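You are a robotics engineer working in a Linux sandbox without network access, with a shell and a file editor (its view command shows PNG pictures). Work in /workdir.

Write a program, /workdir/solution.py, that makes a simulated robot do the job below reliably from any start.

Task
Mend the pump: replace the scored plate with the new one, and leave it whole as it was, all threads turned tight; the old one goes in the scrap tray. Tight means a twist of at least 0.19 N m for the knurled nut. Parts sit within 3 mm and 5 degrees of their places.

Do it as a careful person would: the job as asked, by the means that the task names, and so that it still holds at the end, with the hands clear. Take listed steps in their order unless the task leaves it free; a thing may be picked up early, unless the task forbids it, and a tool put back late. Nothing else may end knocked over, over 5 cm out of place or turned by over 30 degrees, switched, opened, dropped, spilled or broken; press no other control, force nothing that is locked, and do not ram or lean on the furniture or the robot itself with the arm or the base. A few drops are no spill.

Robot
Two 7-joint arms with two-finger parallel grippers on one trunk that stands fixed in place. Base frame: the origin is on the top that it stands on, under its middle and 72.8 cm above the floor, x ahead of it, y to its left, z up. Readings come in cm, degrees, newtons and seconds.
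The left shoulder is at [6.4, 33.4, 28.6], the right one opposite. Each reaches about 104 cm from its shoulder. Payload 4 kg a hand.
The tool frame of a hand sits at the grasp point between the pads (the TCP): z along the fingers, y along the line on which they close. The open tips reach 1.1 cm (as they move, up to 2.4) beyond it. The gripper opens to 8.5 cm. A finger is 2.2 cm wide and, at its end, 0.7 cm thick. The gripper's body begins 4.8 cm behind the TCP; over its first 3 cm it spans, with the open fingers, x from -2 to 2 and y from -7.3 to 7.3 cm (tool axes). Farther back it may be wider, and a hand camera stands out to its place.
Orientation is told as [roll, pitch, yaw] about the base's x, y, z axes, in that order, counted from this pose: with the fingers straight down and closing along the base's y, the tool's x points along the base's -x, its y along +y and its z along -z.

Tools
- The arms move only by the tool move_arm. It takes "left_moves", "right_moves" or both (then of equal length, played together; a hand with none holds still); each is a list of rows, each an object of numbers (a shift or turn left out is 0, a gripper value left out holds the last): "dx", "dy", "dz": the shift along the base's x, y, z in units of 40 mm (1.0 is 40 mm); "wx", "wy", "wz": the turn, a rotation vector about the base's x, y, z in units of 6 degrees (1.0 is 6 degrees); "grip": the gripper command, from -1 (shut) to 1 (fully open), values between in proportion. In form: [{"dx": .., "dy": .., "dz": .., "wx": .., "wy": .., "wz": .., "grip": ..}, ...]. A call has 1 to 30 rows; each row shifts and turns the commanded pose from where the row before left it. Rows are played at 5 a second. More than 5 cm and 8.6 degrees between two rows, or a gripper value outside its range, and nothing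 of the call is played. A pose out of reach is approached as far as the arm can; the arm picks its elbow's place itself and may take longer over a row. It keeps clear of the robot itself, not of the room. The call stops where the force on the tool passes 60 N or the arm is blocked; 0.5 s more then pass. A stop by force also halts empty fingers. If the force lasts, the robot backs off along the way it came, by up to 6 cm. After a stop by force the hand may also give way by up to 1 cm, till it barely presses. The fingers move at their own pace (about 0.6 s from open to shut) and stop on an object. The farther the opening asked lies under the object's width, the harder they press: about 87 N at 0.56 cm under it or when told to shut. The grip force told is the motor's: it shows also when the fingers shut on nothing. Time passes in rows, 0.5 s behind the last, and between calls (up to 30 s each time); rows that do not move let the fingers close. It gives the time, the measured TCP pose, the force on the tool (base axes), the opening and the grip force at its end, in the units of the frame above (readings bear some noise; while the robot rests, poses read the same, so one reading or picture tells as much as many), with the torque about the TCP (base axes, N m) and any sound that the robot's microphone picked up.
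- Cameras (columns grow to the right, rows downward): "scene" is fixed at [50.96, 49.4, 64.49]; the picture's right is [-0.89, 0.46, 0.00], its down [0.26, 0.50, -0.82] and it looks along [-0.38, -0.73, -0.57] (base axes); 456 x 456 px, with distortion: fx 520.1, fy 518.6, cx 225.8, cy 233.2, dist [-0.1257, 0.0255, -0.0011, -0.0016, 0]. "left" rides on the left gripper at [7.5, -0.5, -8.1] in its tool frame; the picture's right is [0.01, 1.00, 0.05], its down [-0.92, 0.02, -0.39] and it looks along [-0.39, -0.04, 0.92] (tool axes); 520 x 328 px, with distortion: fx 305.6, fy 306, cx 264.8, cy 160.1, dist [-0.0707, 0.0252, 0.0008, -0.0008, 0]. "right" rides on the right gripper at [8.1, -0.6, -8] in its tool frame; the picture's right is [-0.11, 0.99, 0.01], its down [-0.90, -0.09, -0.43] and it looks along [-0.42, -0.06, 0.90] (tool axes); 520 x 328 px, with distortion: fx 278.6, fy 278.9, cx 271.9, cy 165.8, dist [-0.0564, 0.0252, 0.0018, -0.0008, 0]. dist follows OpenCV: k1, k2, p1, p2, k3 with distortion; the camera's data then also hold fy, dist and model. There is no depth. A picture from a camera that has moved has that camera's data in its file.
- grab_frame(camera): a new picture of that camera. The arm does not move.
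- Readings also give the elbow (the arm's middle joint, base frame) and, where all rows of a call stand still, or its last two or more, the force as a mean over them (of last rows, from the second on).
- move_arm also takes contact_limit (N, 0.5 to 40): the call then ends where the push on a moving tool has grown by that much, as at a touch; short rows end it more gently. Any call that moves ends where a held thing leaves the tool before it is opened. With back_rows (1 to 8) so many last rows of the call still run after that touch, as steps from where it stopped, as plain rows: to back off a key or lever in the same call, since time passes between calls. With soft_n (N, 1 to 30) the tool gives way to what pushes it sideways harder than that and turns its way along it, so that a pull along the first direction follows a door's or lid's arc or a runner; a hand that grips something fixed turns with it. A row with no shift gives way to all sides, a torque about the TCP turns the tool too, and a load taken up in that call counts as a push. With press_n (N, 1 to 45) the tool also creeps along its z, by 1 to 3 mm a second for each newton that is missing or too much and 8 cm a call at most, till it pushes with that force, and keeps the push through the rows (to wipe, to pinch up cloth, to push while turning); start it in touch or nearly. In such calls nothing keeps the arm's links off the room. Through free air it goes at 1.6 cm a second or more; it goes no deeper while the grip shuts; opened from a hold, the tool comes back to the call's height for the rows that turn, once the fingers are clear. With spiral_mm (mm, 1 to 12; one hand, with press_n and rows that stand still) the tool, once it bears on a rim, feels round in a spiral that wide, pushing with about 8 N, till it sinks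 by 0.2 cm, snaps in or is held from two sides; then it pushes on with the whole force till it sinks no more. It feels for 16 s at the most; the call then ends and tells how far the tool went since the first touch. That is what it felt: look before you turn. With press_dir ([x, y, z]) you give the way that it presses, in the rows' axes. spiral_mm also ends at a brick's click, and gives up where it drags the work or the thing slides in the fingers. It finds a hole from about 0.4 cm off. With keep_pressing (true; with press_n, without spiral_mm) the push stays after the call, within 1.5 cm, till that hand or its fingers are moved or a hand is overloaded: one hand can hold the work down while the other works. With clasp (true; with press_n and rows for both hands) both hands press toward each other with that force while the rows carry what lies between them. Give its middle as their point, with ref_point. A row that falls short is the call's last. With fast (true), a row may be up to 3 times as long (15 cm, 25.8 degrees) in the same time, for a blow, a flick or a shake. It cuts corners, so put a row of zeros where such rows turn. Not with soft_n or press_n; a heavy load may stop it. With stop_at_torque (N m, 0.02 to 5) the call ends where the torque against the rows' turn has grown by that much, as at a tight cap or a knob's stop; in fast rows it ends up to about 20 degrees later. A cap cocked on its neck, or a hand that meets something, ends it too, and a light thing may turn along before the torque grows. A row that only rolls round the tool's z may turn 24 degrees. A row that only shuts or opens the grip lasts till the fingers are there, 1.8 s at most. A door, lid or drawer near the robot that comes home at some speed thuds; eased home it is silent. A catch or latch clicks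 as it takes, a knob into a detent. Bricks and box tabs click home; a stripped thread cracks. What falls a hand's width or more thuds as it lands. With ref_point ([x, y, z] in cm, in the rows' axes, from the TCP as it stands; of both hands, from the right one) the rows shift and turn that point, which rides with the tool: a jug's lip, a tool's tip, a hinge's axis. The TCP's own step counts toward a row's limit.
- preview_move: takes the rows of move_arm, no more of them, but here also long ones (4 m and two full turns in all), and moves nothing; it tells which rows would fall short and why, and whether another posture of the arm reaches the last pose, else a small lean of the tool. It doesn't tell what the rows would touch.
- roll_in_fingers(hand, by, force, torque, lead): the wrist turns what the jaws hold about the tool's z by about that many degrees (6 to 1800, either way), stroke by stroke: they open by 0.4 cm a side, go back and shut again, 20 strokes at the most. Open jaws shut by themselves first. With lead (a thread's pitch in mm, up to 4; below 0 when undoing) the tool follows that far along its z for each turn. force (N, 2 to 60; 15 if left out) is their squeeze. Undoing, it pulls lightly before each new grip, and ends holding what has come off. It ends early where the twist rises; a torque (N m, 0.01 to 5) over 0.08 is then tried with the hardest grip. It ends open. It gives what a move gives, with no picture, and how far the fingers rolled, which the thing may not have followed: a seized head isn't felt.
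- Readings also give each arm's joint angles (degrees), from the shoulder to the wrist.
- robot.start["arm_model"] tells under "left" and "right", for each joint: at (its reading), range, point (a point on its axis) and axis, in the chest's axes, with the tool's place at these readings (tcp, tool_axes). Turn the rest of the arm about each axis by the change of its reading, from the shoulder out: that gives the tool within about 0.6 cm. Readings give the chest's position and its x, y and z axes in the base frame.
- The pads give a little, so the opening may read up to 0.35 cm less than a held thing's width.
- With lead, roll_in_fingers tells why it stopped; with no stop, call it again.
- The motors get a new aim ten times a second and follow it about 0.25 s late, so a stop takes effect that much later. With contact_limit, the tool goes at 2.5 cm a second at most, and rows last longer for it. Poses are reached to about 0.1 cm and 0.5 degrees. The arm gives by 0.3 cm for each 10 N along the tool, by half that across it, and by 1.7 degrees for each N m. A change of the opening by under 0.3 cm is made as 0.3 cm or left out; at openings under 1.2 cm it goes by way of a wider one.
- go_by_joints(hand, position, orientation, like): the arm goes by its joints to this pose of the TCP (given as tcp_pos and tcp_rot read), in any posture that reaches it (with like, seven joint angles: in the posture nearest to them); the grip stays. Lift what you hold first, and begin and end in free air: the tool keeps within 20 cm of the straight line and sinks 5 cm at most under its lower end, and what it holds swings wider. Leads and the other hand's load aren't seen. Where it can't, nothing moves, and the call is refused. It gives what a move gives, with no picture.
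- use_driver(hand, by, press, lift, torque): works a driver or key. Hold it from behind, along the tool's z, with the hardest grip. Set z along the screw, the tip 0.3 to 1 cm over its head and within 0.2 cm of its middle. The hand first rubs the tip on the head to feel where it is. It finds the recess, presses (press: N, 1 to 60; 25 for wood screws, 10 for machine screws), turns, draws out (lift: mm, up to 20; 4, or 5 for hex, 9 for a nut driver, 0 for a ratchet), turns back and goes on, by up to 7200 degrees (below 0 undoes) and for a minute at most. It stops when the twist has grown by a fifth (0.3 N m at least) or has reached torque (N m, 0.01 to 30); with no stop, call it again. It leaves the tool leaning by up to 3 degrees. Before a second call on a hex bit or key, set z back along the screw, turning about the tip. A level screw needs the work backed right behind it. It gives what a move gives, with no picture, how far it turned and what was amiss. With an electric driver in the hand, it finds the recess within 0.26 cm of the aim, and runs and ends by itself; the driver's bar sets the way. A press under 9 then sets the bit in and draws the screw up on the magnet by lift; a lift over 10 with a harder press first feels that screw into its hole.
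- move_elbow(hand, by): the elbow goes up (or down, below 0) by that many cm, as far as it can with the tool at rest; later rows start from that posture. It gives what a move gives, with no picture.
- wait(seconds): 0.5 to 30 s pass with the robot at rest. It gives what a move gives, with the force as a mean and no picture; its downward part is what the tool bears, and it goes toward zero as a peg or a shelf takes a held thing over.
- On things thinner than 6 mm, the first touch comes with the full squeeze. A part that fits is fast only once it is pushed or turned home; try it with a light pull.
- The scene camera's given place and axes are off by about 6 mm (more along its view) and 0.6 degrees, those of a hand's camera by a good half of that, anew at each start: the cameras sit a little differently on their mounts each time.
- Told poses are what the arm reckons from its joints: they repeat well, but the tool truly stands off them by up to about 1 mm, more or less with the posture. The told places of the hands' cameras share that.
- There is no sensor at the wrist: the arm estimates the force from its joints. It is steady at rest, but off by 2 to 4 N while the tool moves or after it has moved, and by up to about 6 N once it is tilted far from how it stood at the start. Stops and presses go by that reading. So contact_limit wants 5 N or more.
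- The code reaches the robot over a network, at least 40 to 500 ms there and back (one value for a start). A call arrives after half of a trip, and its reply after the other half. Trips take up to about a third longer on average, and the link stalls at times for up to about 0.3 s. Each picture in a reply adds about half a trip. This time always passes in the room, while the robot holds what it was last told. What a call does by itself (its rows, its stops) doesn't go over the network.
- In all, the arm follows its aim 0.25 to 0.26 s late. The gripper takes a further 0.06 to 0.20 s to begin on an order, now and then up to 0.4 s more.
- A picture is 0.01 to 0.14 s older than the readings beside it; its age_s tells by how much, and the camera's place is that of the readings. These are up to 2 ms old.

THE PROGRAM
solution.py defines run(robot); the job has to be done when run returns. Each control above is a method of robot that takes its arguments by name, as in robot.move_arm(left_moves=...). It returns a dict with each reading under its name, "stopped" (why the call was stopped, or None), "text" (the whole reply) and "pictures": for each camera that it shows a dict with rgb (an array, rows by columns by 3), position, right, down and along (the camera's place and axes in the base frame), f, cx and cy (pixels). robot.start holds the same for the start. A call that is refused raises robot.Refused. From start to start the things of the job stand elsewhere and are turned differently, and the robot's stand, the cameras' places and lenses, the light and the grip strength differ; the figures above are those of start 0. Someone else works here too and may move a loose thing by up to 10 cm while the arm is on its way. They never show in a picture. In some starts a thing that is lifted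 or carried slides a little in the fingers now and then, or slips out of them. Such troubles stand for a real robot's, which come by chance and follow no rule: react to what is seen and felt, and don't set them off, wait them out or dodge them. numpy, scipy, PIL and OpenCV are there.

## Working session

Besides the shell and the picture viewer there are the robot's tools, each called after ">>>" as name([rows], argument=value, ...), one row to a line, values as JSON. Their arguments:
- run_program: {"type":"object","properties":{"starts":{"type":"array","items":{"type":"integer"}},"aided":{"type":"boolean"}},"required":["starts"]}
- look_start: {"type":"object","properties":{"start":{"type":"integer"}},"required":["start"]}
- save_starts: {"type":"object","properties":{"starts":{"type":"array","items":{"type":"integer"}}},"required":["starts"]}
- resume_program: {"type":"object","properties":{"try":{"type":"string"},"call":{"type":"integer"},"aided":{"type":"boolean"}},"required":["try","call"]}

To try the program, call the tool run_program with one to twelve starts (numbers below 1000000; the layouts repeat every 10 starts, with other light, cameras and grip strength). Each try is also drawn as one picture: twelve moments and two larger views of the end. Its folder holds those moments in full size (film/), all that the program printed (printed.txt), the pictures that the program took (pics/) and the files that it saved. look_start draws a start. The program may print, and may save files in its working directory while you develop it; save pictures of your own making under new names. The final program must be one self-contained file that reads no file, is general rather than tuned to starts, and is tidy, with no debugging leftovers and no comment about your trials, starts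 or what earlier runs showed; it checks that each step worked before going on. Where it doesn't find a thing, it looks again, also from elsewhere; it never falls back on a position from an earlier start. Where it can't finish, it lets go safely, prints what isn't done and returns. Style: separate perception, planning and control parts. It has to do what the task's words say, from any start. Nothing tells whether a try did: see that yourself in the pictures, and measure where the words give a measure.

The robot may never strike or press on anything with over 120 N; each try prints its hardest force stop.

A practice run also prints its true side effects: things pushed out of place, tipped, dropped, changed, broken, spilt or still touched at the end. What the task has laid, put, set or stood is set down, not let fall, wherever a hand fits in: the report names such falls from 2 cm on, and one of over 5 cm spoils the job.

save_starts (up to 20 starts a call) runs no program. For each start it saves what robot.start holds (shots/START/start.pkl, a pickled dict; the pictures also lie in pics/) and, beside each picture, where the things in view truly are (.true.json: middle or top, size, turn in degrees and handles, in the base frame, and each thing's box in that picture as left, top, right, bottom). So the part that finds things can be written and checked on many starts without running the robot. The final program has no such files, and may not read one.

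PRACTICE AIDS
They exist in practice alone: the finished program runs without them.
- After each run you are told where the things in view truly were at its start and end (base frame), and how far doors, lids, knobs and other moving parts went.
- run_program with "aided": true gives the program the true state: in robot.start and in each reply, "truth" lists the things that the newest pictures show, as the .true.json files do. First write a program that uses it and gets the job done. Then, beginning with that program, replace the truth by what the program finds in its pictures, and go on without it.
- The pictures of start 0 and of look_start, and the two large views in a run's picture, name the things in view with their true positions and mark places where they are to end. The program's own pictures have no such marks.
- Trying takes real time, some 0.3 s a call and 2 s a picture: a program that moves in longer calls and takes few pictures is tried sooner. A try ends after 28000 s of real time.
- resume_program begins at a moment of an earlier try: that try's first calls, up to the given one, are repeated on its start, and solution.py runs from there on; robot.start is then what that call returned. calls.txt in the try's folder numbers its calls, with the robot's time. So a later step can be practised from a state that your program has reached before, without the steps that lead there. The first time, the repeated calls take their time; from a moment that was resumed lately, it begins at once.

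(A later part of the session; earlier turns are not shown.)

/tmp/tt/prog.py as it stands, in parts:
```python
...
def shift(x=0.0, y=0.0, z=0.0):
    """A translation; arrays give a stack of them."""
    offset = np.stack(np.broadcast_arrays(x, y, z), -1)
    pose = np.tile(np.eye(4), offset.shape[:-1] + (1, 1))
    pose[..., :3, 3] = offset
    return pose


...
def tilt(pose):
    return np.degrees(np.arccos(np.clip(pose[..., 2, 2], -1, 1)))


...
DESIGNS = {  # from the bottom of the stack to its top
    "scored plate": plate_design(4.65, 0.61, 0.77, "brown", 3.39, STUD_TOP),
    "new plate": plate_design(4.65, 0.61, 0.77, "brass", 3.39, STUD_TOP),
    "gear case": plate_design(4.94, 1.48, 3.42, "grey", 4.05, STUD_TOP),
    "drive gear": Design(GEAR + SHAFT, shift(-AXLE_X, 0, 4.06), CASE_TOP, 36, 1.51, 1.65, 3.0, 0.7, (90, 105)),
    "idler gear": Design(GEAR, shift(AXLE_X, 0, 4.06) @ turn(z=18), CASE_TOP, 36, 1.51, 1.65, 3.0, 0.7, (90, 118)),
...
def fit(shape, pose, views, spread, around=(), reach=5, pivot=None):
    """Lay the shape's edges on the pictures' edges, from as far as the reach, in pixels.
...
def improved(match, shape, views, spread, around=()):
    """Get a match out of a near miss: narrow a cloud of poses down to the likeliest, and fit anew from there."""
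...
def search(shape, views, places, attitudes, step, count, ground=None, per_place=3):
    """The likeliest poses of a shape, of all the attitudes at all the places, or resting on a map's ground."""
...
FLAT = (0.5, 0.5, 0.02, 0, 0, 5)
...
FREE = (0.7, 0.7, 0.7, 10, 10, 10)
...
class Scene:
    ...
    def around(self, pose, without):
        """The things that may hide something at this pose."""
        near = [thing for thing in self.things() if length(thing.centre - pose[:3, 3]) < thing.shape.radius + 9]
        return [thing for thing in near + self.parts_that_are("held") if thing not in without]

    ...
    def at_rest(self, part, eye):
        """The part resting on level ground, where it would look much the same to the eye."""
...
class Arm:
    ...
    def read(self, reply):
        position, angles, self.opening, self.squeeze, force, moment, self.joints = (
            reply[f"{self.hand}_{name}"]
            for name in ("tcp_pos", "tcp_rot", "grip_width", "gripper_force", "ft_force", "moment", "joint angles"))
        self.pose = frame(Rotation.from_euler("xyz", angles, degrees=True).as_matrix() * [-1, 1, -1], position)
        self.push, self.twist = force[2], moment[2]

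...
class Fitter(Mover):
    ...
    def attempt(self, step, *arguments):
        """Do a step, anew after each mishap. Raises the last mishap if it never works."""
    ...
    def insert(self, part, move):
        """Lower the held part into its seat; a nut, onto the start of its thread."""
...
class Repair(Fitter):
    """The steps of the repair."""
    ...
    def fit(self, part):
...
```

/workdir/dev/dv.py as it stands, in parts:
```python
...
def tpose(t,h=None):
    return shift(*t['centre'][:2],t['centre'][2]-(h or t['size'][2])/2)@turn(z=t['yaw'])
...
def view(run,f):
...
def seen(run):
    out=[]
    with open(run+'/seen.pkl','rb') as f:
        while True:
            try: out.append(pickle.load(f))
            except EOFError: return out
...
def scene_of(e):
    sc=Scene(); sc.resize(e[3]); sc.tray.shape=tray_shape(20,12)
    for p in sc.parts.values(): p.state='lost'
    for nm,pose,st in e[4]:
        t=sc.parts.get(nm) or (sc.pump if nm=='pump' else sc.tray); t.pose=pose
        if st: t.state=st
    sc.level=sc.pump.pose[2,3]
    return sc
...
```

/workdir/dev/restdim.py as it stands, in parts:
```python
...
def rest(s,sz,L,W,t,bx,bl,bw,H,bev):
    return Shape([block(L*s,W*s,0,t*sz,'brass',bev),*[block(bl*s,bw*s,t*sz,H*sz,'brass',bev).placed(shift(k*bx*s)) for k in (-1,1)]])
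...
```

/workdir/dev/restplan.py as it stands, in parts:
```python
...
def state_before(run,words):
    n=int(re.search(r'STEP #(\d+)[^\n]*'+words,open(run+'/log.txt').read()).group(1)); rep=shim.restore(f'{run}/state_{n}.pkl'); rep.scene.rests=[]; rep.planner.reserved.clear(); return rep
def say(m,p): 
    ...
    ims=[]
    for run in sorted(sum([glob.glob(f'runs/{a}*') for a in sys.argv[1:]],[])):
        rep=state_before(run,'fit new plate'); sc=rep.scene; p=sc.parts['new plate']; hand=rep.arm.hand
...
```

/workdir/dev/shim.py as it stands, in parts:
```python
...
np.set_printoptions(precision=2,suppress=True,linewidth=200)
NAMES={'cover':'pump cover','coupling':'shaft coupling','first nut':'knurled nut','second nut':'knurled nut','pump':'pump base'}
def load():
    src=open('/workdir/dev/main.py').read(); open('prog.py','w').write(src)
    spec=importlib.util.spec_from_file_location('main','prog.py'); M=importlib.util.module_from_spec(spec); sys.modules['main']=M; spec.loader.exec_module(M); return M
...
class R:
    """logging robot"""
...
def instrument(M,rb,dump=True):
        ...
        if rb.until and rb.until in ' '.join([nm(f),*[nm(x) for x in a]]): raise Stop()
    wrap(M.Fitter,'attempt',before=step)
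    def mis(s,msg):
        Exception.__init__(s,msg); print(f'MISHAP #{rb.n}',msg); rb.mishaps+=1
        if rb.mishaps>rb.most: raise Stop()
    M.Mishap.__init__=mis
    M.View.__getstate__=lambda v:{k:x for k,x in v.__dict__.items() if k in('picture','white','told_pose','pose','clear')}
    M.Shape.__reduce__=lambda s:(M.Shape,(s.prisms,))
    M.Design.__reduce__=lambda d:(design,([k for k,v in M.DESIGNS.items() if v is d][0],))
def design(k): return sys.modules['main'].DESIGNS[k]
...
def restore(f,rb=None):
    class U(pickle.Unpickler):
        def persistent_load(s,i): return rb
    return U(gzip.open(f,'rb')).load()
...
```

```bash
cd /workdir && grep -n "^def design" dev/shim.py && sed -i 's/for k,v in M.DESIGNS.items() if v is d\]\[0\]/for k,v in [*M.DESIGNS.items(),("rest",M.REST)] if v is d][0]/' dev/shim.py && python - <<'E'
import re
s=open('/workdir/dev/shim.py').read()
m=re.search(r'^def design\((\w+)\): return (.*)\.DESIGNS\[\w+\]$',s,re.M)
s=s.replace(m.group(0),f'def design(k): return {m.group(2)}.DESIGNS.get(k) or {m.group(2)}.REST'); open('/workdir/dev/shim.py','w').write(s)
E
cat > dev/lvl.py <<'E'
from restplan import *
o=[]
for run in sorted(sum([glob.glob(f'runs/{a}*') for a in sys.argv[1:]],[])):
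    L=open(run+'/log.txt').read()
    for n,name in re.findall(r'(\d+)_\w+.png locate (new plate|cover|seal plate|gear case|scored plate) 1 ',L):
        n=int(n); v=view(run,n); t=T(v.f,{'cover':'pump cover'}.get(name,name))
        if not t or 10<t[0]['tilt']: continue
        t=t[0]; sc=scene_of([x for x in seen(run) if int(x[0].split('_')[0])>=n][0]); p=sc.parts[name]; p.state='lost'
        pose=tpose(t,p.shape.height); around=sc.around(pose,[p])
        free=improved(fit(p.shape,pose,[v],FREE,around),p.shape,[v],FREE,around)
        r=sc.at_rest(replace(p,pose=free.pose),v.eye); lv=fit(p.shape,r.pose,[v],FLAT,around,pivot=shift(*r.centre))
        o.append((t['tilt'],f"{lv.support/free.support:.2f}/t{tilt(free.pose):.1f}/z{free.pose[2,3]-r.pose[2,3]:.2f}"))
for k in sorted({a for a,_ in o}): print(k,*[b for a,b in o if a==k])
E
python dev/lvl.py 025 026 029 030; cd /tmp/tt && python - <<'E'
import sys,pickle,traceback; sys.path.insert(0,'/workdir/dev'); import shim
from types import SimpleNamespace as NS
class Refused(Exception): pass
st=pickle.load(open('/workdir/shots/8/start.pkl','rb'))
M=shim.load(); rb=shim.R(NS(start=st,Refused=Refused)); rb.until=None; rb.mishaps=0; rb.most=5; rb.drops=0; shim.instrument(M,rb)
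rep=M.Repair(rb); rep.attempt(lambda:None); print(shim.restore('state_0.pkl').scene.rest.design.width)
E
```

```text
101:def design(k): return sys.modules['main'].DESIGNS[k]
0 0.35/t0.4/z1.45 1.00/t0.4/z-0.00 1.00/t1.4/z-0.04 1.00/t0.3/z-0.01 0.35/t0.2/z1.49 1.00/t1.7/z0.17 0.37/t0.5/z1.47 0.93/t3.8/z-0.18 0.97/t2.0/z-0.14 0.99/t1.2/z0.18 0.34/t0.2/z1.43 1.00/t0.6/z0.07 0.99/t1.0/z-0.02 0.99/t0.1/z-0.12 0.99/t1.1/z0.00 0.99/t3.0/z-0.08 1.00/t0.6/z0.08 0.98/t1.0/z0.01 1.00/t0.3/z0.03 0.97/t0.3/z-0.08 0.99/t0.5/z-0.04 1.00/t0.7/z-0.02 1.00/t0.8/z0.04 0.99/t2.2/z0.21
4 0.91/t4.0/z0.16 0.88/t4.4/z0.21 0.79/t4.0/z0.28 0.77/t4.1/z0.29
6 0.82/t6.1/z0.11 0.41/t6.4/z0.35 nan/t0.0/z0.27 0.66/t6.6/z0.30 0.86/t6.3/z0.07 0.71/t6.2/z0.23 0.84/t6.0/z0.17 0.86/t5.7/z0.11 0.86/t6.2/z0.19 0.80/t6.3/z0.18 0.77/t6.5/z0.17 0.64/t6.1/z0.25 0.83/t6.2/z0.17 0.76/t6.0/z0.11 0.65/t7.6/z0.27 0.51/t6.5/z0.54 0.96/t2.7/z-0.07 0.79/t5.8/z0.83 0.73/t6.5/z0.22 0.96/t3.2/z-0.08 0.96/t2.4/z-0.17 0.92/t9.6/z0.28 0.78/t5.6/z0.22
7 0.69/t6.2/z0.29
8 0.79/t9.9/z0.30
9 0.46/t9.7/z1.12 0.58/t9.4/z1.07 0.42/t9.5/z1.10 0.55/t9.9/z0.98 0.45/t9.7/z1.09 0.58/t11.6/z1.03 0.43/t9.6/z0.89 0.46/t9.6/z1.05
10 0.33/t10.0/z1.26
STEP #0 t=0 real=0,104MB <lambda>
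5.95/workdir/dev/lvl.py:12: RuntimeWarning: invalid value encountered in scalar divide
  o.append((t['tilt'],f"{lv.support/free.support:.2f}/t{tilt(free.pose):.1f}/z{free.pose[2,3]-r.pose[2,3]:.2f}"))
```

```bash
cd /workdir && ls && wc -l src/*.py && grep -n "level.support" -B25 -A15 src/p3_scene.py
```

```text
dev
pics
runs
shots
solution.py
src
start0
   126 src/p0_base.py
   294 src/p1_shapes.py
   304 src/p2_see.py
   587 src/p3_scene.py
   455 src/p4_plan.py
   805 src/p5_control.py
   120 src/p6_job.py
  2691 total
423-        righting = turn(*unit(np.cross(UP, part.pose[:3, 2] + [1e-6, 0, 0])) * min(tilts - tilt(part.pose), key=abs))
424-        resting = replace(part, pose=standing(part.shape, righting @ part.pose[None])[0])
425-        level, ray = self.ground_for(part)[Map.cells(part.centre)], part.centre - eye
426-        place = eye + ray * (level + resting.centre[2] - eye[2]) / ray[2]
427-        return replace(part, pose=shift(*place[:2], level) @ resting.pose)
428-
429-    def can_lie(self, part, around):
430-        """Whether the part would rest on something here. The leaflet's drawings and the old plate's scores don't count."""
431-        corners, cell = apply(part.pose, part.shape.corners), Map.cells(part.centre)
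432-        under = Map.relief(around, self.level)[Map.cells(np.vstack([apply(part.pose, part.shape.hull), part.centre]))]
433-        highest = max(under.max() + 0.8, self.level + 4 * (self.clutter[cell] > 0 or not part.is_round))
434-        core = apply(part.pose, part.shape.core)
435-        sunk = np.any([thing.shape.contains(apply(inverse(thing.pose), core)) for thing in [*around, ROBOT]], 0)
436-        on_scores = any(thing.name == "scored plate" and length(thing.centre - part.centre) < 3.2 for thing in around)
437-        return (self.level - (0.3 if part.is_round else 0.7) < corners[:, 2].min() < highest and sunk.mean() < 0.2
438-                and self.bench.stand[cell] < 10 and not (part.is_nut and on_scores))
439-
440-    def match_loose(self, part, start, views):
441-        """The match of the part from this pose on, if it can lie there; on level ground if that fits."""
442-        around = self.around(start, [part])
443-        free = improved(fit(part.shape, start, views, FREE, around), part.shape, views, FREE, around)
444-        resting = self.at_rest(replace(part, pose=free.pose), np.mean([view.eye for view in views], 0))
445-        spins = turn(z=np.arange(0, part.design.period, 20 if part.is_round else 180))
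446-        level = best_of(fit(part.shape, resting.pose @ spin, views, FLAT, around, pivot=shift(*resting.centre))
447-                        for spin in spins)
448:        matches = [level, free] if level.support > 0.85 * free.support else [free, level]
449-        return next((match for match in matches if self.can_lie(replace(part, pose=match.pose), around)), best_of([]))
450-
451-    def locate(self, part, views, near, radius):
452-        """The best matches of the part in some views, within the radius of a point.
453-
454-        The smaller the radius, the more of the ways in which it may lie are tried in full.
455-        """
456-        blinded = [view.without(self.things([part])) for view in views]
457-        ground, matches = self.ground_for(part), []
458-        for attitudes, step in likely_attitudes(part):
459-            step, count, per_place = (step, 9, 3) if radius > 3 else (0.6 * step, 16, 16)
460-            places = self.bench.places_near(near, radius, step)
461-            starts = search(part.shape, blinded, at_height(places, ground[Map.cells(places)]),
462-                            standing(part.shape, attitudes), step, count, ground, per_place)
463-            if not matches and length((near - self.seat_of(part)[:3, 3])[:2]) < 1.5:  # it may be stuck on its pins
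```

```bash
cd /workdir && cat dev/solution_plate.py && cat dev/solution_shim.py && cat src/p6_job.py
```

```text
import sys; sys.path.insert(0,'/workdir/dev'); import shim, numpy as np
def steps(s,L):
    def test():
        part=s.scene.parts['new plate']; s.planner.reserved.clear()
        for _ in range(6):
            if not s.held:
                s.find(part)
                move=s.planner.move(part,'seat',s.arm.hand,gone=s.scene.parts_that_are('seated'))
                if not np.isfinite(move.cost): s.shove(part); continue
                move.place='bench'; s.pick(part,move)
            move=s.planner.move(part,'seat',s.arm.hand,s.grasp,gone=s.scene.parts_that_are('seated'))
            if move.place!='bench': move=s.planner.move(part,'bench',s.arm.hand,s.grasp)
            return s.put(part,move)
    return L[:2]+[('test plate',test),L[-2],L[-1]]
def run(robot): shim.run(robot,most=8,steps=steps)
import sys; sys.path.insert(0,'/workdir/dev'); import shim
def run(robot): shim.run(robot,most=45)
# ======================================================================================
# The job
# ======================================================================================

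STRIP_ORDER = ["coupling", "first nut", "second nut", "cover", "seal plate", "idler gear", "drive gear", "gear case"]


class Repair(Fitter):
    """The steps of the repair."""

    def __init__(self, robot):
        super().__init__(robot)
        self.home = self.station = None

    def find_things(self):
        scene = self.scene
        if scene.pump.pose is None:
            self.find_pump()
        self.use(self.planner.station().hand or self.arm.hand)
        self.home = scene.pump.pose
        self.find_tray()
        new_plate = scene.parts["new plate"]
        self.find(new_plate)
        new_plate.pose = new_plate.twin_near(new_plate.pose, scene.pump.pose)
        scene.rest_home = scene.rest.pose
        scene.map_bench(self.overviews, scene.things([new_plate]))

    def set_up(self):
        """Stand the pump where one hand can work on it, and keep room on the bench for its parts."""
        self.station = self.planner.station()
        if not np.isfinite(self.station.cost):
            self.station = Move(0, self.arm.hand, goal=self.home)
        self.take_station()
        self.reserve_room(self.station.hand)

    def reserve_room(self, hand):
        """The parts that can roll get the best places, unless that leaves no room for a plate."""
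        places = {"scored plate": "tray", "new plate": "seat"}
        errands = [(part, places.get(name, "bench")) for name, part in self.scene.parts.items()]
        if not self.planner.reserve(sorted(errands, key=lambda errand: not errand[0].is_round), hand):
            self.planner.reserve([errand for errand in errands if not errand[0].is_round], hand)

    def take_station(self):
        self.slide_pump(self.station.goal)
        self.use(self.station.hand)

    def take_off(self, part):
        if part.is_nut and not self.held:
            self.take_station()
        self.bring(part, "bench")
        self.planner.reserved.pop(part, None)

    def scrap(self, part):
        if not self.held or self.scene.tray.pose is None:
            self.find_tray()
        self.bring(part, "tray")
        self.find_tray()
        if not self.scene.is_at(part, "tray"):
            raise Mishap(f"the {part.name} isn't in the tray")

    def fit(self, part):
        self.planner.reserved.clear()
        if part.name == "new plate" and part.state == "loose":
            self.find(part)  # for where its rest is by now
        self.bring(part, "seat")
        if part.is_nut:
            self.take_station()
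            self.tighten(part)

    def put_back(self):
        for slack in (0.15, 0.17, 0.2):
            self.slide_pump(self.home, slack)

    def put_rest_back(self):
        """The rest is light, and the new plate may have dragged or knocked it."""
        if self.scene.rest_home is not None:
            if not self.held:
                self.find_rest()
            self.bring(self.scene.rest, "home")

    def steps(self):
        parts = self.scene.parts
        return [
            ("look round", self.survey),
            ("find the pump, the scrap tray and the new plate", self.find_things),
            ("make room for the work", self.set_up),
            *[(f"take off the {name}", self.take_off, parts[name]) for name in STRIP_ORDER],
            ("put the scored plate in the scrap tray", self.scrap, parts["scored plate"]),
            *[(f"fit the {name}", self.fit, parts[name]) for name in ["new plate", *reversed(STRIP_ORDER)]],
            ("stand the pump where it stood", self.put_back),
            ("see that the plate rest stands where it stood", self.put_rest_back),
            ("draw the hand back", self.withdraw),
        ]

    def give_up(self):
        """Set down what is held, on the bench or else right here, and draw the hand back."""
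        with contextlib.suppress(*self.troubles):
            self.recover()
            if self.held:
                self.attempt(self.bring, self.held, "bench")
        with contextlib.suppress(*self.troubles):
            if self.held:
                self.arm.feel_to(shift(z=-self.arm.pose[2, 3]) @ self.arm.pose)
                self.let_go(self.held)
        with contextlib.suppress(*self.troubles):
            if self.arm:
                self.attempt(self.withdraw)


def run(robot):
    repair = Repair(robot)
    steps = repair.steps()
    for done, (_, *step) in enumerate(steps):
        try:
            repair.attempt(*step)
        except repair.troubles as trouble:
            repair.give_up()
            print(f"Stopped, as {trouble}. Not done: " + "; ".join(words for words, *_ in steps[done:]) + ".")
            return
    print("The pump is mended.")
```

```bash
cd /workdir && cat src/p5_control.py
```

```text
# ======================================================================================
# Control
# ======================================================================================

class Mishap(Exception):
    """A step did not work, and may be tried anew."""


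class Missing(Mishap):
    """A search of the whole bench was in vain."""


class OutOfReach(Mishap):
    """The arm has no way to a pose, and stays in free air."""


READY, FOLDED = (9.5, 71.6, 98.9), (-8.0, 40.0, 60.0)  # the bends of shoulder, elbow and wrist
STILL = {"dx": 0.0}
TIGHT = 0.19  # N m
# The camera's side, its distance, and how far beside the pump it is aimed.
CALIBRATION_LOOKS = [(-135, 21, 2), (-90, 33, -11), (-45, 21, -4), (45, 21, 4), (90, 33, 11), (135, 21, -2)]


def rows_through(poses):
    steps = [np.r_[(end - start)[:3, 3] / 4, rotation_between(start, end) / 6] for start, end in zip(poses, poses[1:])]
    return [dict(zip(("dx", "dy", "dz", "wx", "wy", "wz"), step.tolist())) for step in steps]


def paced(way, pace, turn_pace=8.0, most=None):
    """Poses along the way, one for each row. Downward it goes slowly enough for a stop by force to be gentle."""
    legs = list(zip(way, way[1:]))
    times = np.cumsum([0] + [max(*np.divide(difference(start, end), (pace, turn_pace)), (start - end)[2, 3] / 1.2, 1e-6)
                             for start, end in legs])
    count = min(int(np.ceil(times[-1])), most or np.inf)
    marks = np.interp(np.linspace(0, times[-1], count + 1), times, np.arange(len(way)))
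    return [between(*legs[int(mark)], [mark % 1])[0] for mark in marks[:-1]] + [way[-1]]


class Arm:
    """One arm with its gripper and its camera."""

    def __init__(self, robot, hand):
        self.robot, self.hand = robot, hand
        self.read(robot.start)
        self.mount = inverse(self.pose) @ View(robot.start["pictures"][hand]).pose
        self.azimuth = bearing(self.pose[:2, 3] - COLUMNS[hand])  # a direction in which it is known to have room
        self.sense = np.sign(robot.start["arm_model"][hand]["axis"][0][2])
        self.white, self.correction, self.level = None, np.eye(4), None
        self.loaded, self.pressed = False, 0.0

    def read(self, reply):
        position, angles, self.opening, self.squeeze, force, moment, self.joints = (
            reply[f"{self.hand}_{name}"]
            for name in ("tcp_pos", "tcp_rot", "grip_width", "gripper_force", "ft_force", "moment", "joint angles"))
        self.pose = frame(Rotation.from_euler("xyz", angles, degrees=True).as_matrix() * [-1, 1, -1], position)
        self.push, self.twist = force[2], moment[2]

    def look(self):
        picture = self.robot.grab_frame(camera=self.hand)["pictures"][self.hand]
        return View(picture, self.white, self.correction, self.pose, self.opening)

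    def wait(self, seconds):
        self.read(self.robot.wait(seconds=seconds))

    def stand(self, bends):
        """Go by the joints into a posture high above the bench. The robot doesn't always find the way at once."""
        pitches = np.cumsum(bends)
        up, out = np.array([UPPER_ARM, FOREARM, WRIST_TO_TCP]) @ direction(pitches)
        pose = (shift(*COLUMNS[self.hand], SHOULDER_LEVEL) @ turn(z=self.azimuth) @ shift(out, 0, up)
                @ turn(y=pitches[2] - 180) @ FINGERS_DOWN)
        for twist in (0, 10, -10, 25, -25):
            angles = Rotation.from_matrix((pose @ turn(z=-twist))[:3, :3] * [-1, 1, -1]).as_euler("xyz", degrees=True)
            like = np.array([self.sense * self.azimuth, bends[0], 0, bends[1], 0, bends[2], self.sense * twist])
            with contextlib.suppress(self.robot.Refused):
                return self.read(self.robot.go_by_joints(hand=self.hand, position=pose[:3, 3].tolist(),
                                                         orientation=angles.tolist(), like=like.tolist()))
        raise Mishap(f"the {self.hand} arm finds no way to its posture")

    def play(self, rows, **options):
        """Play rows. Tells whether they ran to their end."""
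        for first in range(0, len(rows), 30):
            reply = self.robot.move_arm(**{f"{self.hand}_moves": rows[first:first + 30]}, **options)
            self.read(reply)
            if self.loaded and (self.squeeze < 3 or "left the tool" in (reply["stopped"] or "")):
                self.loaded = False
                raise Mishap("a part slipped out of the fingers")
            if reply["stopped"]:
                self.pressed = 0.0
                return False
        return True

    def grip(self, opening):
        """Move the fingers, and stop pressing. Tells by how much the twist on the tool fell as they moved."""
        before = self.twist
        self.play([{"grip": float(2 * opening / FULLY_OPEN - 1)}, STILL])
        fall = before - self.twist
        if self.pressed:
            self.aim_lower(-self.pressed)
        return fall

    def can_follow(self, way):
        rows = rows_through(paced(way, 3.0, most=30))
        return "fall short" not in self.robot.preview_move(**{f"{self.hand}_moves": rows})["text"]

    def follow(self, way, pace, turn_pace=8.0, **options):
        return self.play(rows_through(paced(way, pace, turn_pace)) + [STILL], **options)

    def go(self, target, pace=1.2, within=0.06):
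        """Go straight to a pose, and make up for what is missed."""
        for _ in range(3):
            distance, angle = difference(self.pose, target)
            if distance < within and angle < 7 * within:
                return
            if not self.follow([self.pose, target], pace):
                raise Mishap("the arm was stopped")
        if difference(self.pose, target)[0] > within + 0.3:
            raise Mishap("the arm fell short")

    def feel_to(self, target, pace=0.3):
        """Go straight to a pose, or till something is in the way. Tells how far off it stays."""
        while True:
            before = self.pose
            arrived = self.follow([self.pose, target], pace, contact_limit=9)
            if arrived or difference(before, target)[0] - difference(self.pose, target)[0] < 0.12:
                return difference(self.pose, target)[0]

    def ease_to(self, target, slack, spin):
        """Slide a held part along its pins to a pose, wriggling it where it catches. Tells whether it got there."""
        for width in (0.1, 0.13, 0.2, 0.28, 0.2):
            if self.feel_to(target, 0.4) < slack + width:
                return True
            phases = np.arange(0, 721, 45)
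            swell = np.sin(np.radians(phases / 4)) ** 2
            x, y = 1.3 * width * swell * direction(phases).T
            pivot = shift(*self.pose[:3, 3])
            wriggle = (shift(x, y, np.clip((target - self.pose)[2, 3], -0.25, 0.15)) @ pivot
                       @ turn(z=spin * width * swell * np.sin(np.radians(1.5 * phases))) @ inverse(pivot) @ self.pose)
            self.play(rows_through([self.pose, *wriggle]))
        return False

    def roll(self, angle, turn_pace=8.4, **options):
        """Turn the tool about its own axis, anticlockwise from above. Tells whether it went all the way."""
        return self.follow(self.pose @ turn(z=-np.linspace(0, angle, 4)), 1.0, turn_pace, **options)

    def press(self, force):
        """Bear down with about this force, unless what is under the tool gives way."""
        height, wanted = self.pose[2, 3], self.push + force
        while wanted - self.push > 4 and self.pressed < force / 17 and self.pose[2, 3] > height - 0.15:
            self.aim_lower(min((wanted - self.push) / 25, 0.7))
            if not self.pressed:
                raise Mishap("the arm was stopped")

    def aim_lower(self, depth):
        """Aim the tool lower than it can go. The arm gives like a spring, and splays outward unless aimed inward."""
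        self.pressed += depth
        inward = unit(COLUMNS[self.hand] - self.pose[:2, 3])
        self.play(rows_through([np.eye(4), shift(*0.28 * depth * inward, -depth)]))

    @property
    def wrist_is_straight(self):
        return abs(self.joints[5]) < 14

    def lift_elbow(self):
        """Rolling the tool swings the elbow out to the side, which straightens the wrist. Bring it back up if need be."""
        if abs(self.joints[2]) > (10 if self.wrist_is_straight else 25):
            self.read(self.robot.move_elbow(hand=self.hand, by=15))


class Mover:
    """Moves one hand at a time about the bench, and looks at things with it."""

    def __init__(self, robot):
        self.robot = robot
        self.arms = {hand: Arm(robot, hand) for hand in COLUMNS}
        self.arm = None  # the one in use; the other is folded out of its way
        self.held, self.grasp = None, None
        self.scene = Scene()
        self.planner = Planner(self.scene)
        self.overviews = []
        self.pump_seen_by = None  # the arm that has seen the pump since it was last touched

    @property
    def load(self):
        return apply(inverse(self.grasp), self.held.shape.hull) if self.held else NO_LOAD

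    def unfold(self, hand):
        """Bring an arm into its working posture, and the other out of its way. This also rights a wrist that is bent over."""
        if self.arm is not self.arms[hand] or (self.arm.joints[5] < 0 and not self.held):
            if self.arm:
                self.withdraw()
                self.arm.stand(FOLDED)
            self.arm = self.arms[hand]
            self.arm.stand(READY)

    def use(self, hand):
        self.unfold(hand)
        if self.arm.level is None:
            self.calibrate()
        self.scene.level = self.arm.level

    def withdraw(self):
        place = COLUMNS[self.arm.hand] + 38 * direction(self.arm.azimuth)
        self.travel(shift(*place, 42) @ turn(z=self.arm.azimuth) @ FINGERS_DOWN)

    def above(self, tool, opening=None):
        return Terrain(self.scene).above(tool, opening or self.arm.opening, self.load, wary=False)

    @contextlib.contextmanager
    def trying(self, tool):
        """If something goes wrong at this pose of the tool, the planner is to shun it."""
        try:
            yield
        except Mishap:
            self.planner.refused.append((self.arm.hand, tool))
            raise

    def travel(self, goal, within=0.3):
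        """Go to a pose in free air."""
        arm = self.arm
        way = Terrain(self.scene).route(arm.hand, arm.pose, goal, arm.opening, self.load)
        arm.lift_elbow()
        with self.trying(goal):
            if way is None or not arm.can_follow(way):
                raise OutOfReach("the arm has no way to where it is needed")
            if not arm.follow(way, 2.0 if self.held else 3.0):
                raise Mishap("the arm was stopped")
            if arm.wrist_is_straight:
                arm.lift_elbow()
            arm.go(goal, within=within)

    def look(self):
        for view in self.overviews:
            view.forget()
        if self.held:
            self.held.pose = self.arm.pose @ inverse(self.grasp)
        return self.arm.look()

    def look_at(self, target, distance, facing=None):
        arm = self.arm
        for _ in range(5):
            cost, tool = self.planner.viewpoint(arm.hand, arm.pose, arm.mount, self.load, target, distance, facing)
            if not np.isfinite(cost):
                break
            with contextlib.suppress(OutOfReach):
                self.travel(tool)
                if not self.held and arm.opening < FULLY_OPEN - 0.5:
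                    arm.grip(FULLY_OPEN)
                return self.look()
        raise OutOfReach("the arm can't get a look")

    def hand_to_see(self, target):
        def cost(arm):
            look = self.planner.viewpoint(arm.hand, arm.pose, arm.mount, NO_LOAD, target, 25)[0]
            return look + self.planner.CHANGE_OF_HANDS * (arm is not self.arm)
        return (self.arm if self.held else min(self.arms.values(), key=cost)).hand

    def survey(self):
        """Look all round from high up, with each hand in turn, and map the bench."""
        for arm in self.arms.values():
            arm.follow([arm.pose, shift(z=max(38 - arm.pose[2, 3], 0)) @ arm.pose], 3.0)
            arm.stand(READY)
            arm.stand(FOLDED)
        views = [View(self.robot.grab_frame(camera="scene")["pictures"]["scene"])]
        views[0].white = white_of(views)
        for arm in self.arms.values():
            arm.stand(READY)
            for angle in (-135, 90, 90, 90):
                arm.roll(angle)
                views.append(arm.look())
            arm.roll(-135)
            arm.stand(FOLDED)
            arm.white = white_of(views[-4:])
            for view in views[-4:]:
                view.white = arm.white
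        self.arm, self.overviews = None, views
        self.scene.map_bench(views, [])

    def feel_bench(self):
        """The bench's height as the hand in use reckons it."""
        arm = self.arm
        tool = self.planner.bare_spot(arm.hand, arm.pose)
        arm.grip(3.0)
        self.travel(shift(z=2.5) @ tool)
        if arm.feel_to(shift(z=-2.5) @ tool) < 0.3:
            raise Mishap("the bench wasn't felt")
        level = arm.pose[2, 3] - fingertip(arm.opening)
        arm.go(shift(z=3) @ arm.pose, within=0.3)
        return level

    def calibrate(self):
        """Find how the camera of the hand in use sits, by looks all round the pump; at first, the pump's size too."""
        arm, scene = self.arm, self.scene
        first = all(other.level is None for other in self.arms.values())
        scene.level = self.feel_bench()
        scene.move_pump(scene.on_bench(scene.pump.pose))
        views = []
        for side, distance, aside in CALIBRATION_LOOKS:
            facing = bearing(scene.pump.centre[:2] - COLUMNS[arm.hand]) + side
            views.append(self.look_at(scene.pump.centre + at_height(aside * direction(facing + 90), 0), distance, facing))
        self.overviews += views
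        sightings = scene.pump_sightings(views)
        if len(sightings) >= 4:
            arm.correction, pose, size = calibrate(sightings, scene.assembly, scene.on_bench(sightings[0][1]), 0.04 * first)
            scene.resize(size)
            scene.stand_pump(pose)
        elif first:
            scene.forget_pump()
            raise Mishap("the pump wasn't seen from enough sides")
        arm.level, self.pump_seen_by = scene.level, None

    def check_pump(self, view):
        self.pump_seen_by = self.arm if self.scene.spot_pump(view) else None
        if not self.pump_seen_by:
            raise Mishap("the pump isn't where it was")

    def look_at_pump(self):
        """Make sure of the pump's pose, from other sides if need be."""
        scene = self.scene
        facings = [None, *heading(scene.pump.pose) + np.array([0, 90, 180, 270])]
        if not any(scene.spot_pump(self.look_at(scene.pump.centre, 28, facing)) for facing in facings):
            raise Mishap("the pump isn't to be seen")
        self.pump_seen_by = self.arm

    def find_pump(self):
        scene = self.scene
        hints = scene.sightings(scene.assembly, self.overviews, scene.level, np.arange(0, 360, 10))[:4]
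< truncated lines 327-467 >
...iven."""
        view, before = self.look(), part.pose
        if difference(part.pose, self.scene.seat_of(part))[0] < 3:
            self.check_pump(view)
        if not self.scene.spot(part, view):
            part.state = "lost"
            raise Mishap(f"the {part.name} isn't where it was")
        if length(apply(part.pose, part.shape.hull) - apply(before, part.shape.hull)).max() > within:
            raise Mishap(f"the {part.name} has moved")

    def close_on(self, part, grasp, hardest=False):
        """Bring the fingers down round a part, guided by sight, and close them."""
        arm = self.arm
        tool, width = part.pose @ grasp, part.width_in(grasp)
        opening = Terrain(self.scene, [part]).opening_at(tool, width)
        hover = shift(z=max(self.above(tool, opening)[2, 3] - tool[2, 3], 3.5))
        self.travel(hover @ tool)
        arm.grip(opening)
        for within, lift in ((2.0, hover), (0.6, np.eye(4))):
            before = part.pose
            with self.trying(tool):
                self.see(part, within)
                tool = carried_along(part, before, tool)
                arm.go(lift @ tool)
                if lift is hover and arm.feel_to(tool, 0.5) > 0.3:
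                    raise Mishap(f"the fingers didn't get round the {part.name}")
        if length(part.centre - self.scene.pump.centre) < 9:
            self.pump_seen_by = None
        with self.trying(tool):
            arm.grip(0 if hardest else max(width - 0.5, 0))
            if arm.squeeze < 5 or abs(arm.opening - width) > 0.45:
                raise Mishap(f"the fingers didn't close on the {part.name}")

    def take_up(self, part):
        self.held, self.grasp, part.state = part, inverse(part.pose) @ self.arm.pose, "held"
        self.arm.loaded, part.fell, self.misses = True, False, 0

    def check_hold(self, view):
        if not self.scene.spot_held(self.held, view, self.arm.pose):
            raise Mishap(f"the {self.held.name} isn't to be seen in the fingers")
        self.grasp = inverse(self.held.pose) @ self.arm.pose

    def pick(self, part, move):
        self.use(move.hand)
        if move.place == "seat" and self.pump_seen_by is not self.arm:
            self.look_at_pump()
        if part.is_nut and part.state == "seated":
            self.unscrew(part)
        else:
            self.close_on(part, move.grasp)
            self.scene.note_spin(part)
            self.take_up(part)
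        self.rise()
        self.check_hold(self.look())

    def put(self, part, move):
        (self.insert if move.place == "seat" else self.set_down)(part, move)
        self.let_go(part)
        self.rise(3.5)
        self.see(part)

    def set_down(self, part, move):
        """Lower the held part till it touches the bench or the tray's floor."""
        arm, wary = self.arm, shift(z=(TRAY_HEIGHT + 1) * (move.place == "tray"))
        self.travel(self.above(wary @ move.goal @ self.grasp))
        self.check_hold(self.look())
        tool = move.goal @ self.grasp
        arm.go(self.above(wary @ tool), within=0.2)
        if arm.feel_to(shift(z=-0.12) @ tool) > 0.6:
            if move.place == "tray":
                self.rise(3)
                self.find_tray()
            else:
                self.scene.note_obstacle(part, move.goal)
            raise Mishap(f"something is in the way of the {part.name}")

    def insert(self, part, move):
        """Lower the held part into its seat; a nut, onto the start of its thread."""
        arm, scene = self.arm, self.scene

        def hover():
            self.travel(self.above(part.twin_near(scene.seat_of(part), move.goal) @ self.grasp))
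            return self.look()

        if self.pump_seen_by is not arm and not part.is_round:
            self.look_at_pump()
        view = hover()
        self.check_hold(view)
        if part.is_round:
            self.check_pump(view)
        elif not scene.shows_pump(view):  # a plate may hide all of it
            if not scene.shows_pump(self.look_at(scene.pump.centre, 28)):
                self.look_at_pump()
            self.check_hold(hover())
        tool = part.twin_near(scene.seat_of(part), part.pose) @ self.grasp
        entry = shift(z=part.design.entry * part.scale - part.seat[2, 3] + 0.3) @ tool
        arm.go(shift(z=arm.pose[2, 3] - tool[2, 3]) @ tool, within=0.2)
        self.pump_seen_by = None
        if arm.feel_to(entry, 0.5) < 0.3:
            arm.go(entry)
            end, slack = (0.4, 0.45) if part.is_nut else (-0.08, 0.12)
            if arm.ease_to(shift(z=end) @ tool, slack, part.wriggle):
                return
        self.misses += 1
        raise Mishap(f"the {part.name} doesn't go into its seat")

    def let_go(self, part):
        arm = self.arm
        part.pose, part.state = arm.pose @ inverse(self.grasp), "loose"
        self.held, arm.loaded = None, False
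        arm.grip(Terrain(self.scene, [part]).opening_at(arm.pose, part.width_in(self.grasp)))

    def shove(self, part):
        """Shove a part that the fingers can't get round."""
        move = self.planner.shove(part, self.arm.hand)
        if not np.isfinite(move.cost):
            part.state = "lost"
            raise Mishap(f"no hand can get at the {part.name}")
        self.use(move.hand)
        arm, tool = self.arm, part.pose @ move.grasp
        self.travel(self.above(shift(z=3.5) @ tool, 4.0))
        arm.grip(4.0)
        self.see(part, 0.7)
        self.planner.refused.append((arm.hand, tool))
        arm.grip(NEARLY_SHUT)
        arm.feel_to(shift(z=-1) @ tool)
        arm.press(7)
        offset = (move.goal @ move.grasp - tool)[:2, 3]
        part.pose, part.state, self.pump_seen_by = move.goal, "lost", None
        arm.follow([arm.pose, shift(*offset) @ arm.pose], 0.4, contact_limit=18)
        arm.grip(NEARLY_SHUT)
        self.rise(6)

    def retrieve(self, part):
        """Find a lost part; it may just have fallen into its seat."""
        if self.scene.is_in_seat(part):
            self.use(self.hand_to_see(part.centre))
            guess, view = replace(part), self.look_at(part.centre, 22)
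            self.check_pump(view)
            if self.scene.spot(guess, view) and guess.state == "seated":
                return self.scene.place(part, guess.pose)
        self.find(part)

    def bring(self, part, place):
        """Bring a part to its seat, into the tray, onto the bench or home.

        If it fell where it is to stay, set it down anew. If it keeps missing its seat, grasp it anew from the bench.
        """
        for _ in range(14):
            if part.state == "lost":
                self.retrieve(part)
            there = self.scene.is_at(part, place)
            if there and (not part.fell or part.is_nut or place == "bench"):
                return
            next_place = "bench" if self.held and self.misses > 2 else place
            move = self.planner.move(part, next_place, self.arm.hand, self.grasp if self.held else None)
            if np.isfinite(move.cost):
                (self.put if self.held else self.pick)(part, move)
            elif there:
                return
            elif part.state == "loose":
                self.shove(part)
            else:
                raise Mishap(f"no hand can move the {part.name}")
        raise Mishap(f"the {part.name} doesn't stay where it is put")

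    def slide_pump(self, goal, slack=1.2):
        """Slide the closed pump over the bench, as far toward the goal as a hand can, unless it stands near it."""
        scene = self.scene
        terrain = Terrain(scene, [scene.pump, *scene.parts_that_are("seated")])
        for pose in between(scene.pump.pose, scene.on_bench(goal), [1, 0.85, 0.7]):
            distance, angle = difference(scene.pump.pose, pose)
            if distance < slack and angle < 7 * slack:
                return
            move = self.planner.slide(terrain, pose, self.arm.hand)
            if np.isfinite(move.cost):
                break
        else:
            raise Mishap("no hand can slide the pump")
        self.use(move.hand)
        arm, cover = self.arm, scene.parts["cover"]
        self.close_on(cover, move.grasp)
        arm.go(scene.on_bench(pose) @ inverse(scene.pump.pose) @ arm.pose, 0.5, 0.08)
        scene.move_pump(scene.on_bench(pose))
        arm.grip(cover.width + 1.2)
        self.rise()
        self.check_pump(self.look())
        if difference(scene.pump.pose, pose)[0] > 1.2:
            raise Mishap("the pump didn't slide along")

    def grip_nut(self, nut, way, hardest):
        """Grip a nut at the start of a stroke, anticlockwise (1) or clockwise (-1). Gives the stroke's angle."""
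        arm = self.arm
        tools = self.planner.strokes(Terrain(self.scene, [nut]), arm.hand, nut, nut.pose)[::way]
        if len(tools) < 8:
            raise Mishap(f"there is no room to turn the {nut.name}")
        if difference(arm.pose, tools[0])[0] > 1:
            self.close_on(nut, inverse(nut.pose) @ tools[0], hardest)
        else:
            arm.grip(nut.width + 0.9)
            if abs(arm.joints[2]) > 58:
                arm.roll(twist_of(arm.hand, tools[len(tools) // 2]) - twist_of(arm.hand, arm.pose))
                arm.lift_elbow()
            arm.roll(twist_of(arm.hand, tools[0]) - twist_of(arm.hand, arm.pose))
            before = nut.pose
            self.see(nut, 1.0)
            arm.go(carried_along(nut, before, tools[0]))
            arm.grip(0 if hardest else nut.width - 0.45)
        return 6.0 * (len(tools) - 1)

    def turn_nut(self, nut, angle, step=360):
        """Turn the gripped nut, with a look after each step. Tells whether the pump stayed behind, as it should."""
        count = int(np.ceil(abs(angle) / step))
        for _ in range(count):
            before = self.scene.pump.pose
            if abs(angle) < 20:
                self.arm.roll(angle, 4)
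            else:
                self.arm.roll(angle / count, stop_at_torque=0.5 if angle < 0 else 1.0)
            self.see(nut)
            if np.sign(angle) * heading(self.scene.pump.pose @ inverse(before)) > 3 + 0.015 * abs(angle) / count:
                return False
        return True

    def hold_harder(self, by=13):
        self.hold_down = np.clip(self.hold_down + by, 10, 36)

    def loosen(self, nut):
        """Start a nut turning. At the very top of its thread it may be caught, till it is turned in a little."""
        if self.scene.rise_of(nut) > 0.45:
            self.grip_nut(nut, -1, False)
            self.arm.press(6)
            self.turn_nut(nut, -60, 30)
            return
        for _ in range(4):
            self.grip_nut(nut, 1, True)
            self.arm.press(self.hold_down)
            if self.turn_nut(nut, 15) and self.turn_nut(nut, 15):
                return
            self.hold_harder()
        raise Mishap(f"the {nut.name} doesn't turn")

    def unscrew(self, nut):
        """Undo a nut till it rises no more and is seen to come off its stud, and keep hold of it."""
        self.loosen(nut)
        highest, idle = -np.inf, 0
        for count in range(60):
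            stroke = self.grip_nut(nut, 1, False)
            if self.scene.rise_of(nut) > highest + 0.06:
                highest, idle = self.scene.rise_of(nut), 0
            if not self.turn_nut(nut, stroke, 360 if count else 30):
                raise Mishap(f"the pump turns with the {nut.name}")
            idle += stroke
            if idle > 560:
                if self.comes_off(nut):
                    return
                idle = 0
        raise Mishap(f"the {nut.name} doesn't come off")

    def comes_off(self, nut):
        """Lift the gripped nut a little. If the pump comes along, let it down again."""
        arm, low = self.arm, self.arm.pose
        self.take_up(nut)
        arm.follow([low, shift(z=0.9) @ low], 0.3)
        if self.scene.pump_stands_flat(self.look()):
            return True
        arm.go(low, 0.3)
        self.let_go(nut)
        self.see(nut)
        return False

    def screw_down(self, nut):
        """Run a nut down its stud till it is about a turn from its seat. If it binds, take it off again."""
        self.bring(nut, "seat")
        for count in range(60):
            free = 360 * (self.scene.rise_of(nut) - 0.1) / THREAD_PITCH
            if free < 60:
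                return
            stroke = self.grip_nut(nut, -1, False)
            self.arm.press(6)
            if not self.turn_nut(nut, -min(stroke, free), 360 if count else 40):
                if self.scene.rise_of(nut) < 0.25:
                    return
                self.unscrew(nut)
                break
        raise Mishap(f"the {nut.name} doesn't run down its stud")

    def strain(self, nut):
        """Turn a nut in by short steps, for a stroke at most, till it resists. Gives the twist that it then bears.

        The wrist's reading drifts as the arm moves, so the twist is measured by its fall as the fingers let go.
        """
        arm = self.arm
        stroke = self.grip_nut(nut, -1, True)
        lowest, readings = arm.pose[2, 3] - 0.3, []
        arm.press(self.hold_down)
        for _ in range(int(stroke // 10)):
            if not self.turn_nut(nut, -10):
                self.hold_harder()
                break
            if arm.pose[2, 3] < lowest:  # the fingers slide down the nut
                self.hold_harder(-5)
                break
            readings.append(arm.twist)
            if surely_over(readings, TIGHT, 0.35):
                break
        on_cover = arm.pose[2, 3] < lowest - 0.15
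        return arm.grip(nut.width + 0.9) * (not on_cover)

    def tighten(self, nut):
        """Turn a nut, with the pump pressed onto the bench, till it is measured to be tight."""
        self.screw_down(nut)
        twists, before = self.twists.setdefault(nut, []), self.scene.pump.pose
        for count in itertools.count():
            if surely_over(twists, TIGHT, 0.22):
                break
            if count == 8 or difference(self.scene.pump.pose, before)[1] > 22:
                raise Mishap(f"the {nut.name} doesn't get tight")
            twists.append(self.strain(nut))
        self.rise(3.5)
        self.see(nut)
        if self.scene.rise_of(nut) > 0.15:
            raise Mishap(f"the {nut.name} stays high on its stud")
        print(f"The {nut.name} is tight: it bore {twists[-1]:.2f} N m.")


def surely_over(readings, value, doubt):
    """Whether the last few readings lie over the value by more than their doubt, which is less for more of them."""
    return any(np.mean(readings[-count:]) > value + doubt / np.sqrt(count) for count in range(1, len(readings) + 1))


def carried_along(part, before, tool):
    """The tool's pose at a part that has moved from a pose; a round part's spin doesn't matter."""
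    pose = part.pose
    if part.is_round:
        pose = pose @ turn(z=heading(inverse(pose) @ before))
    return pose @ inverse(before) @ tool
```

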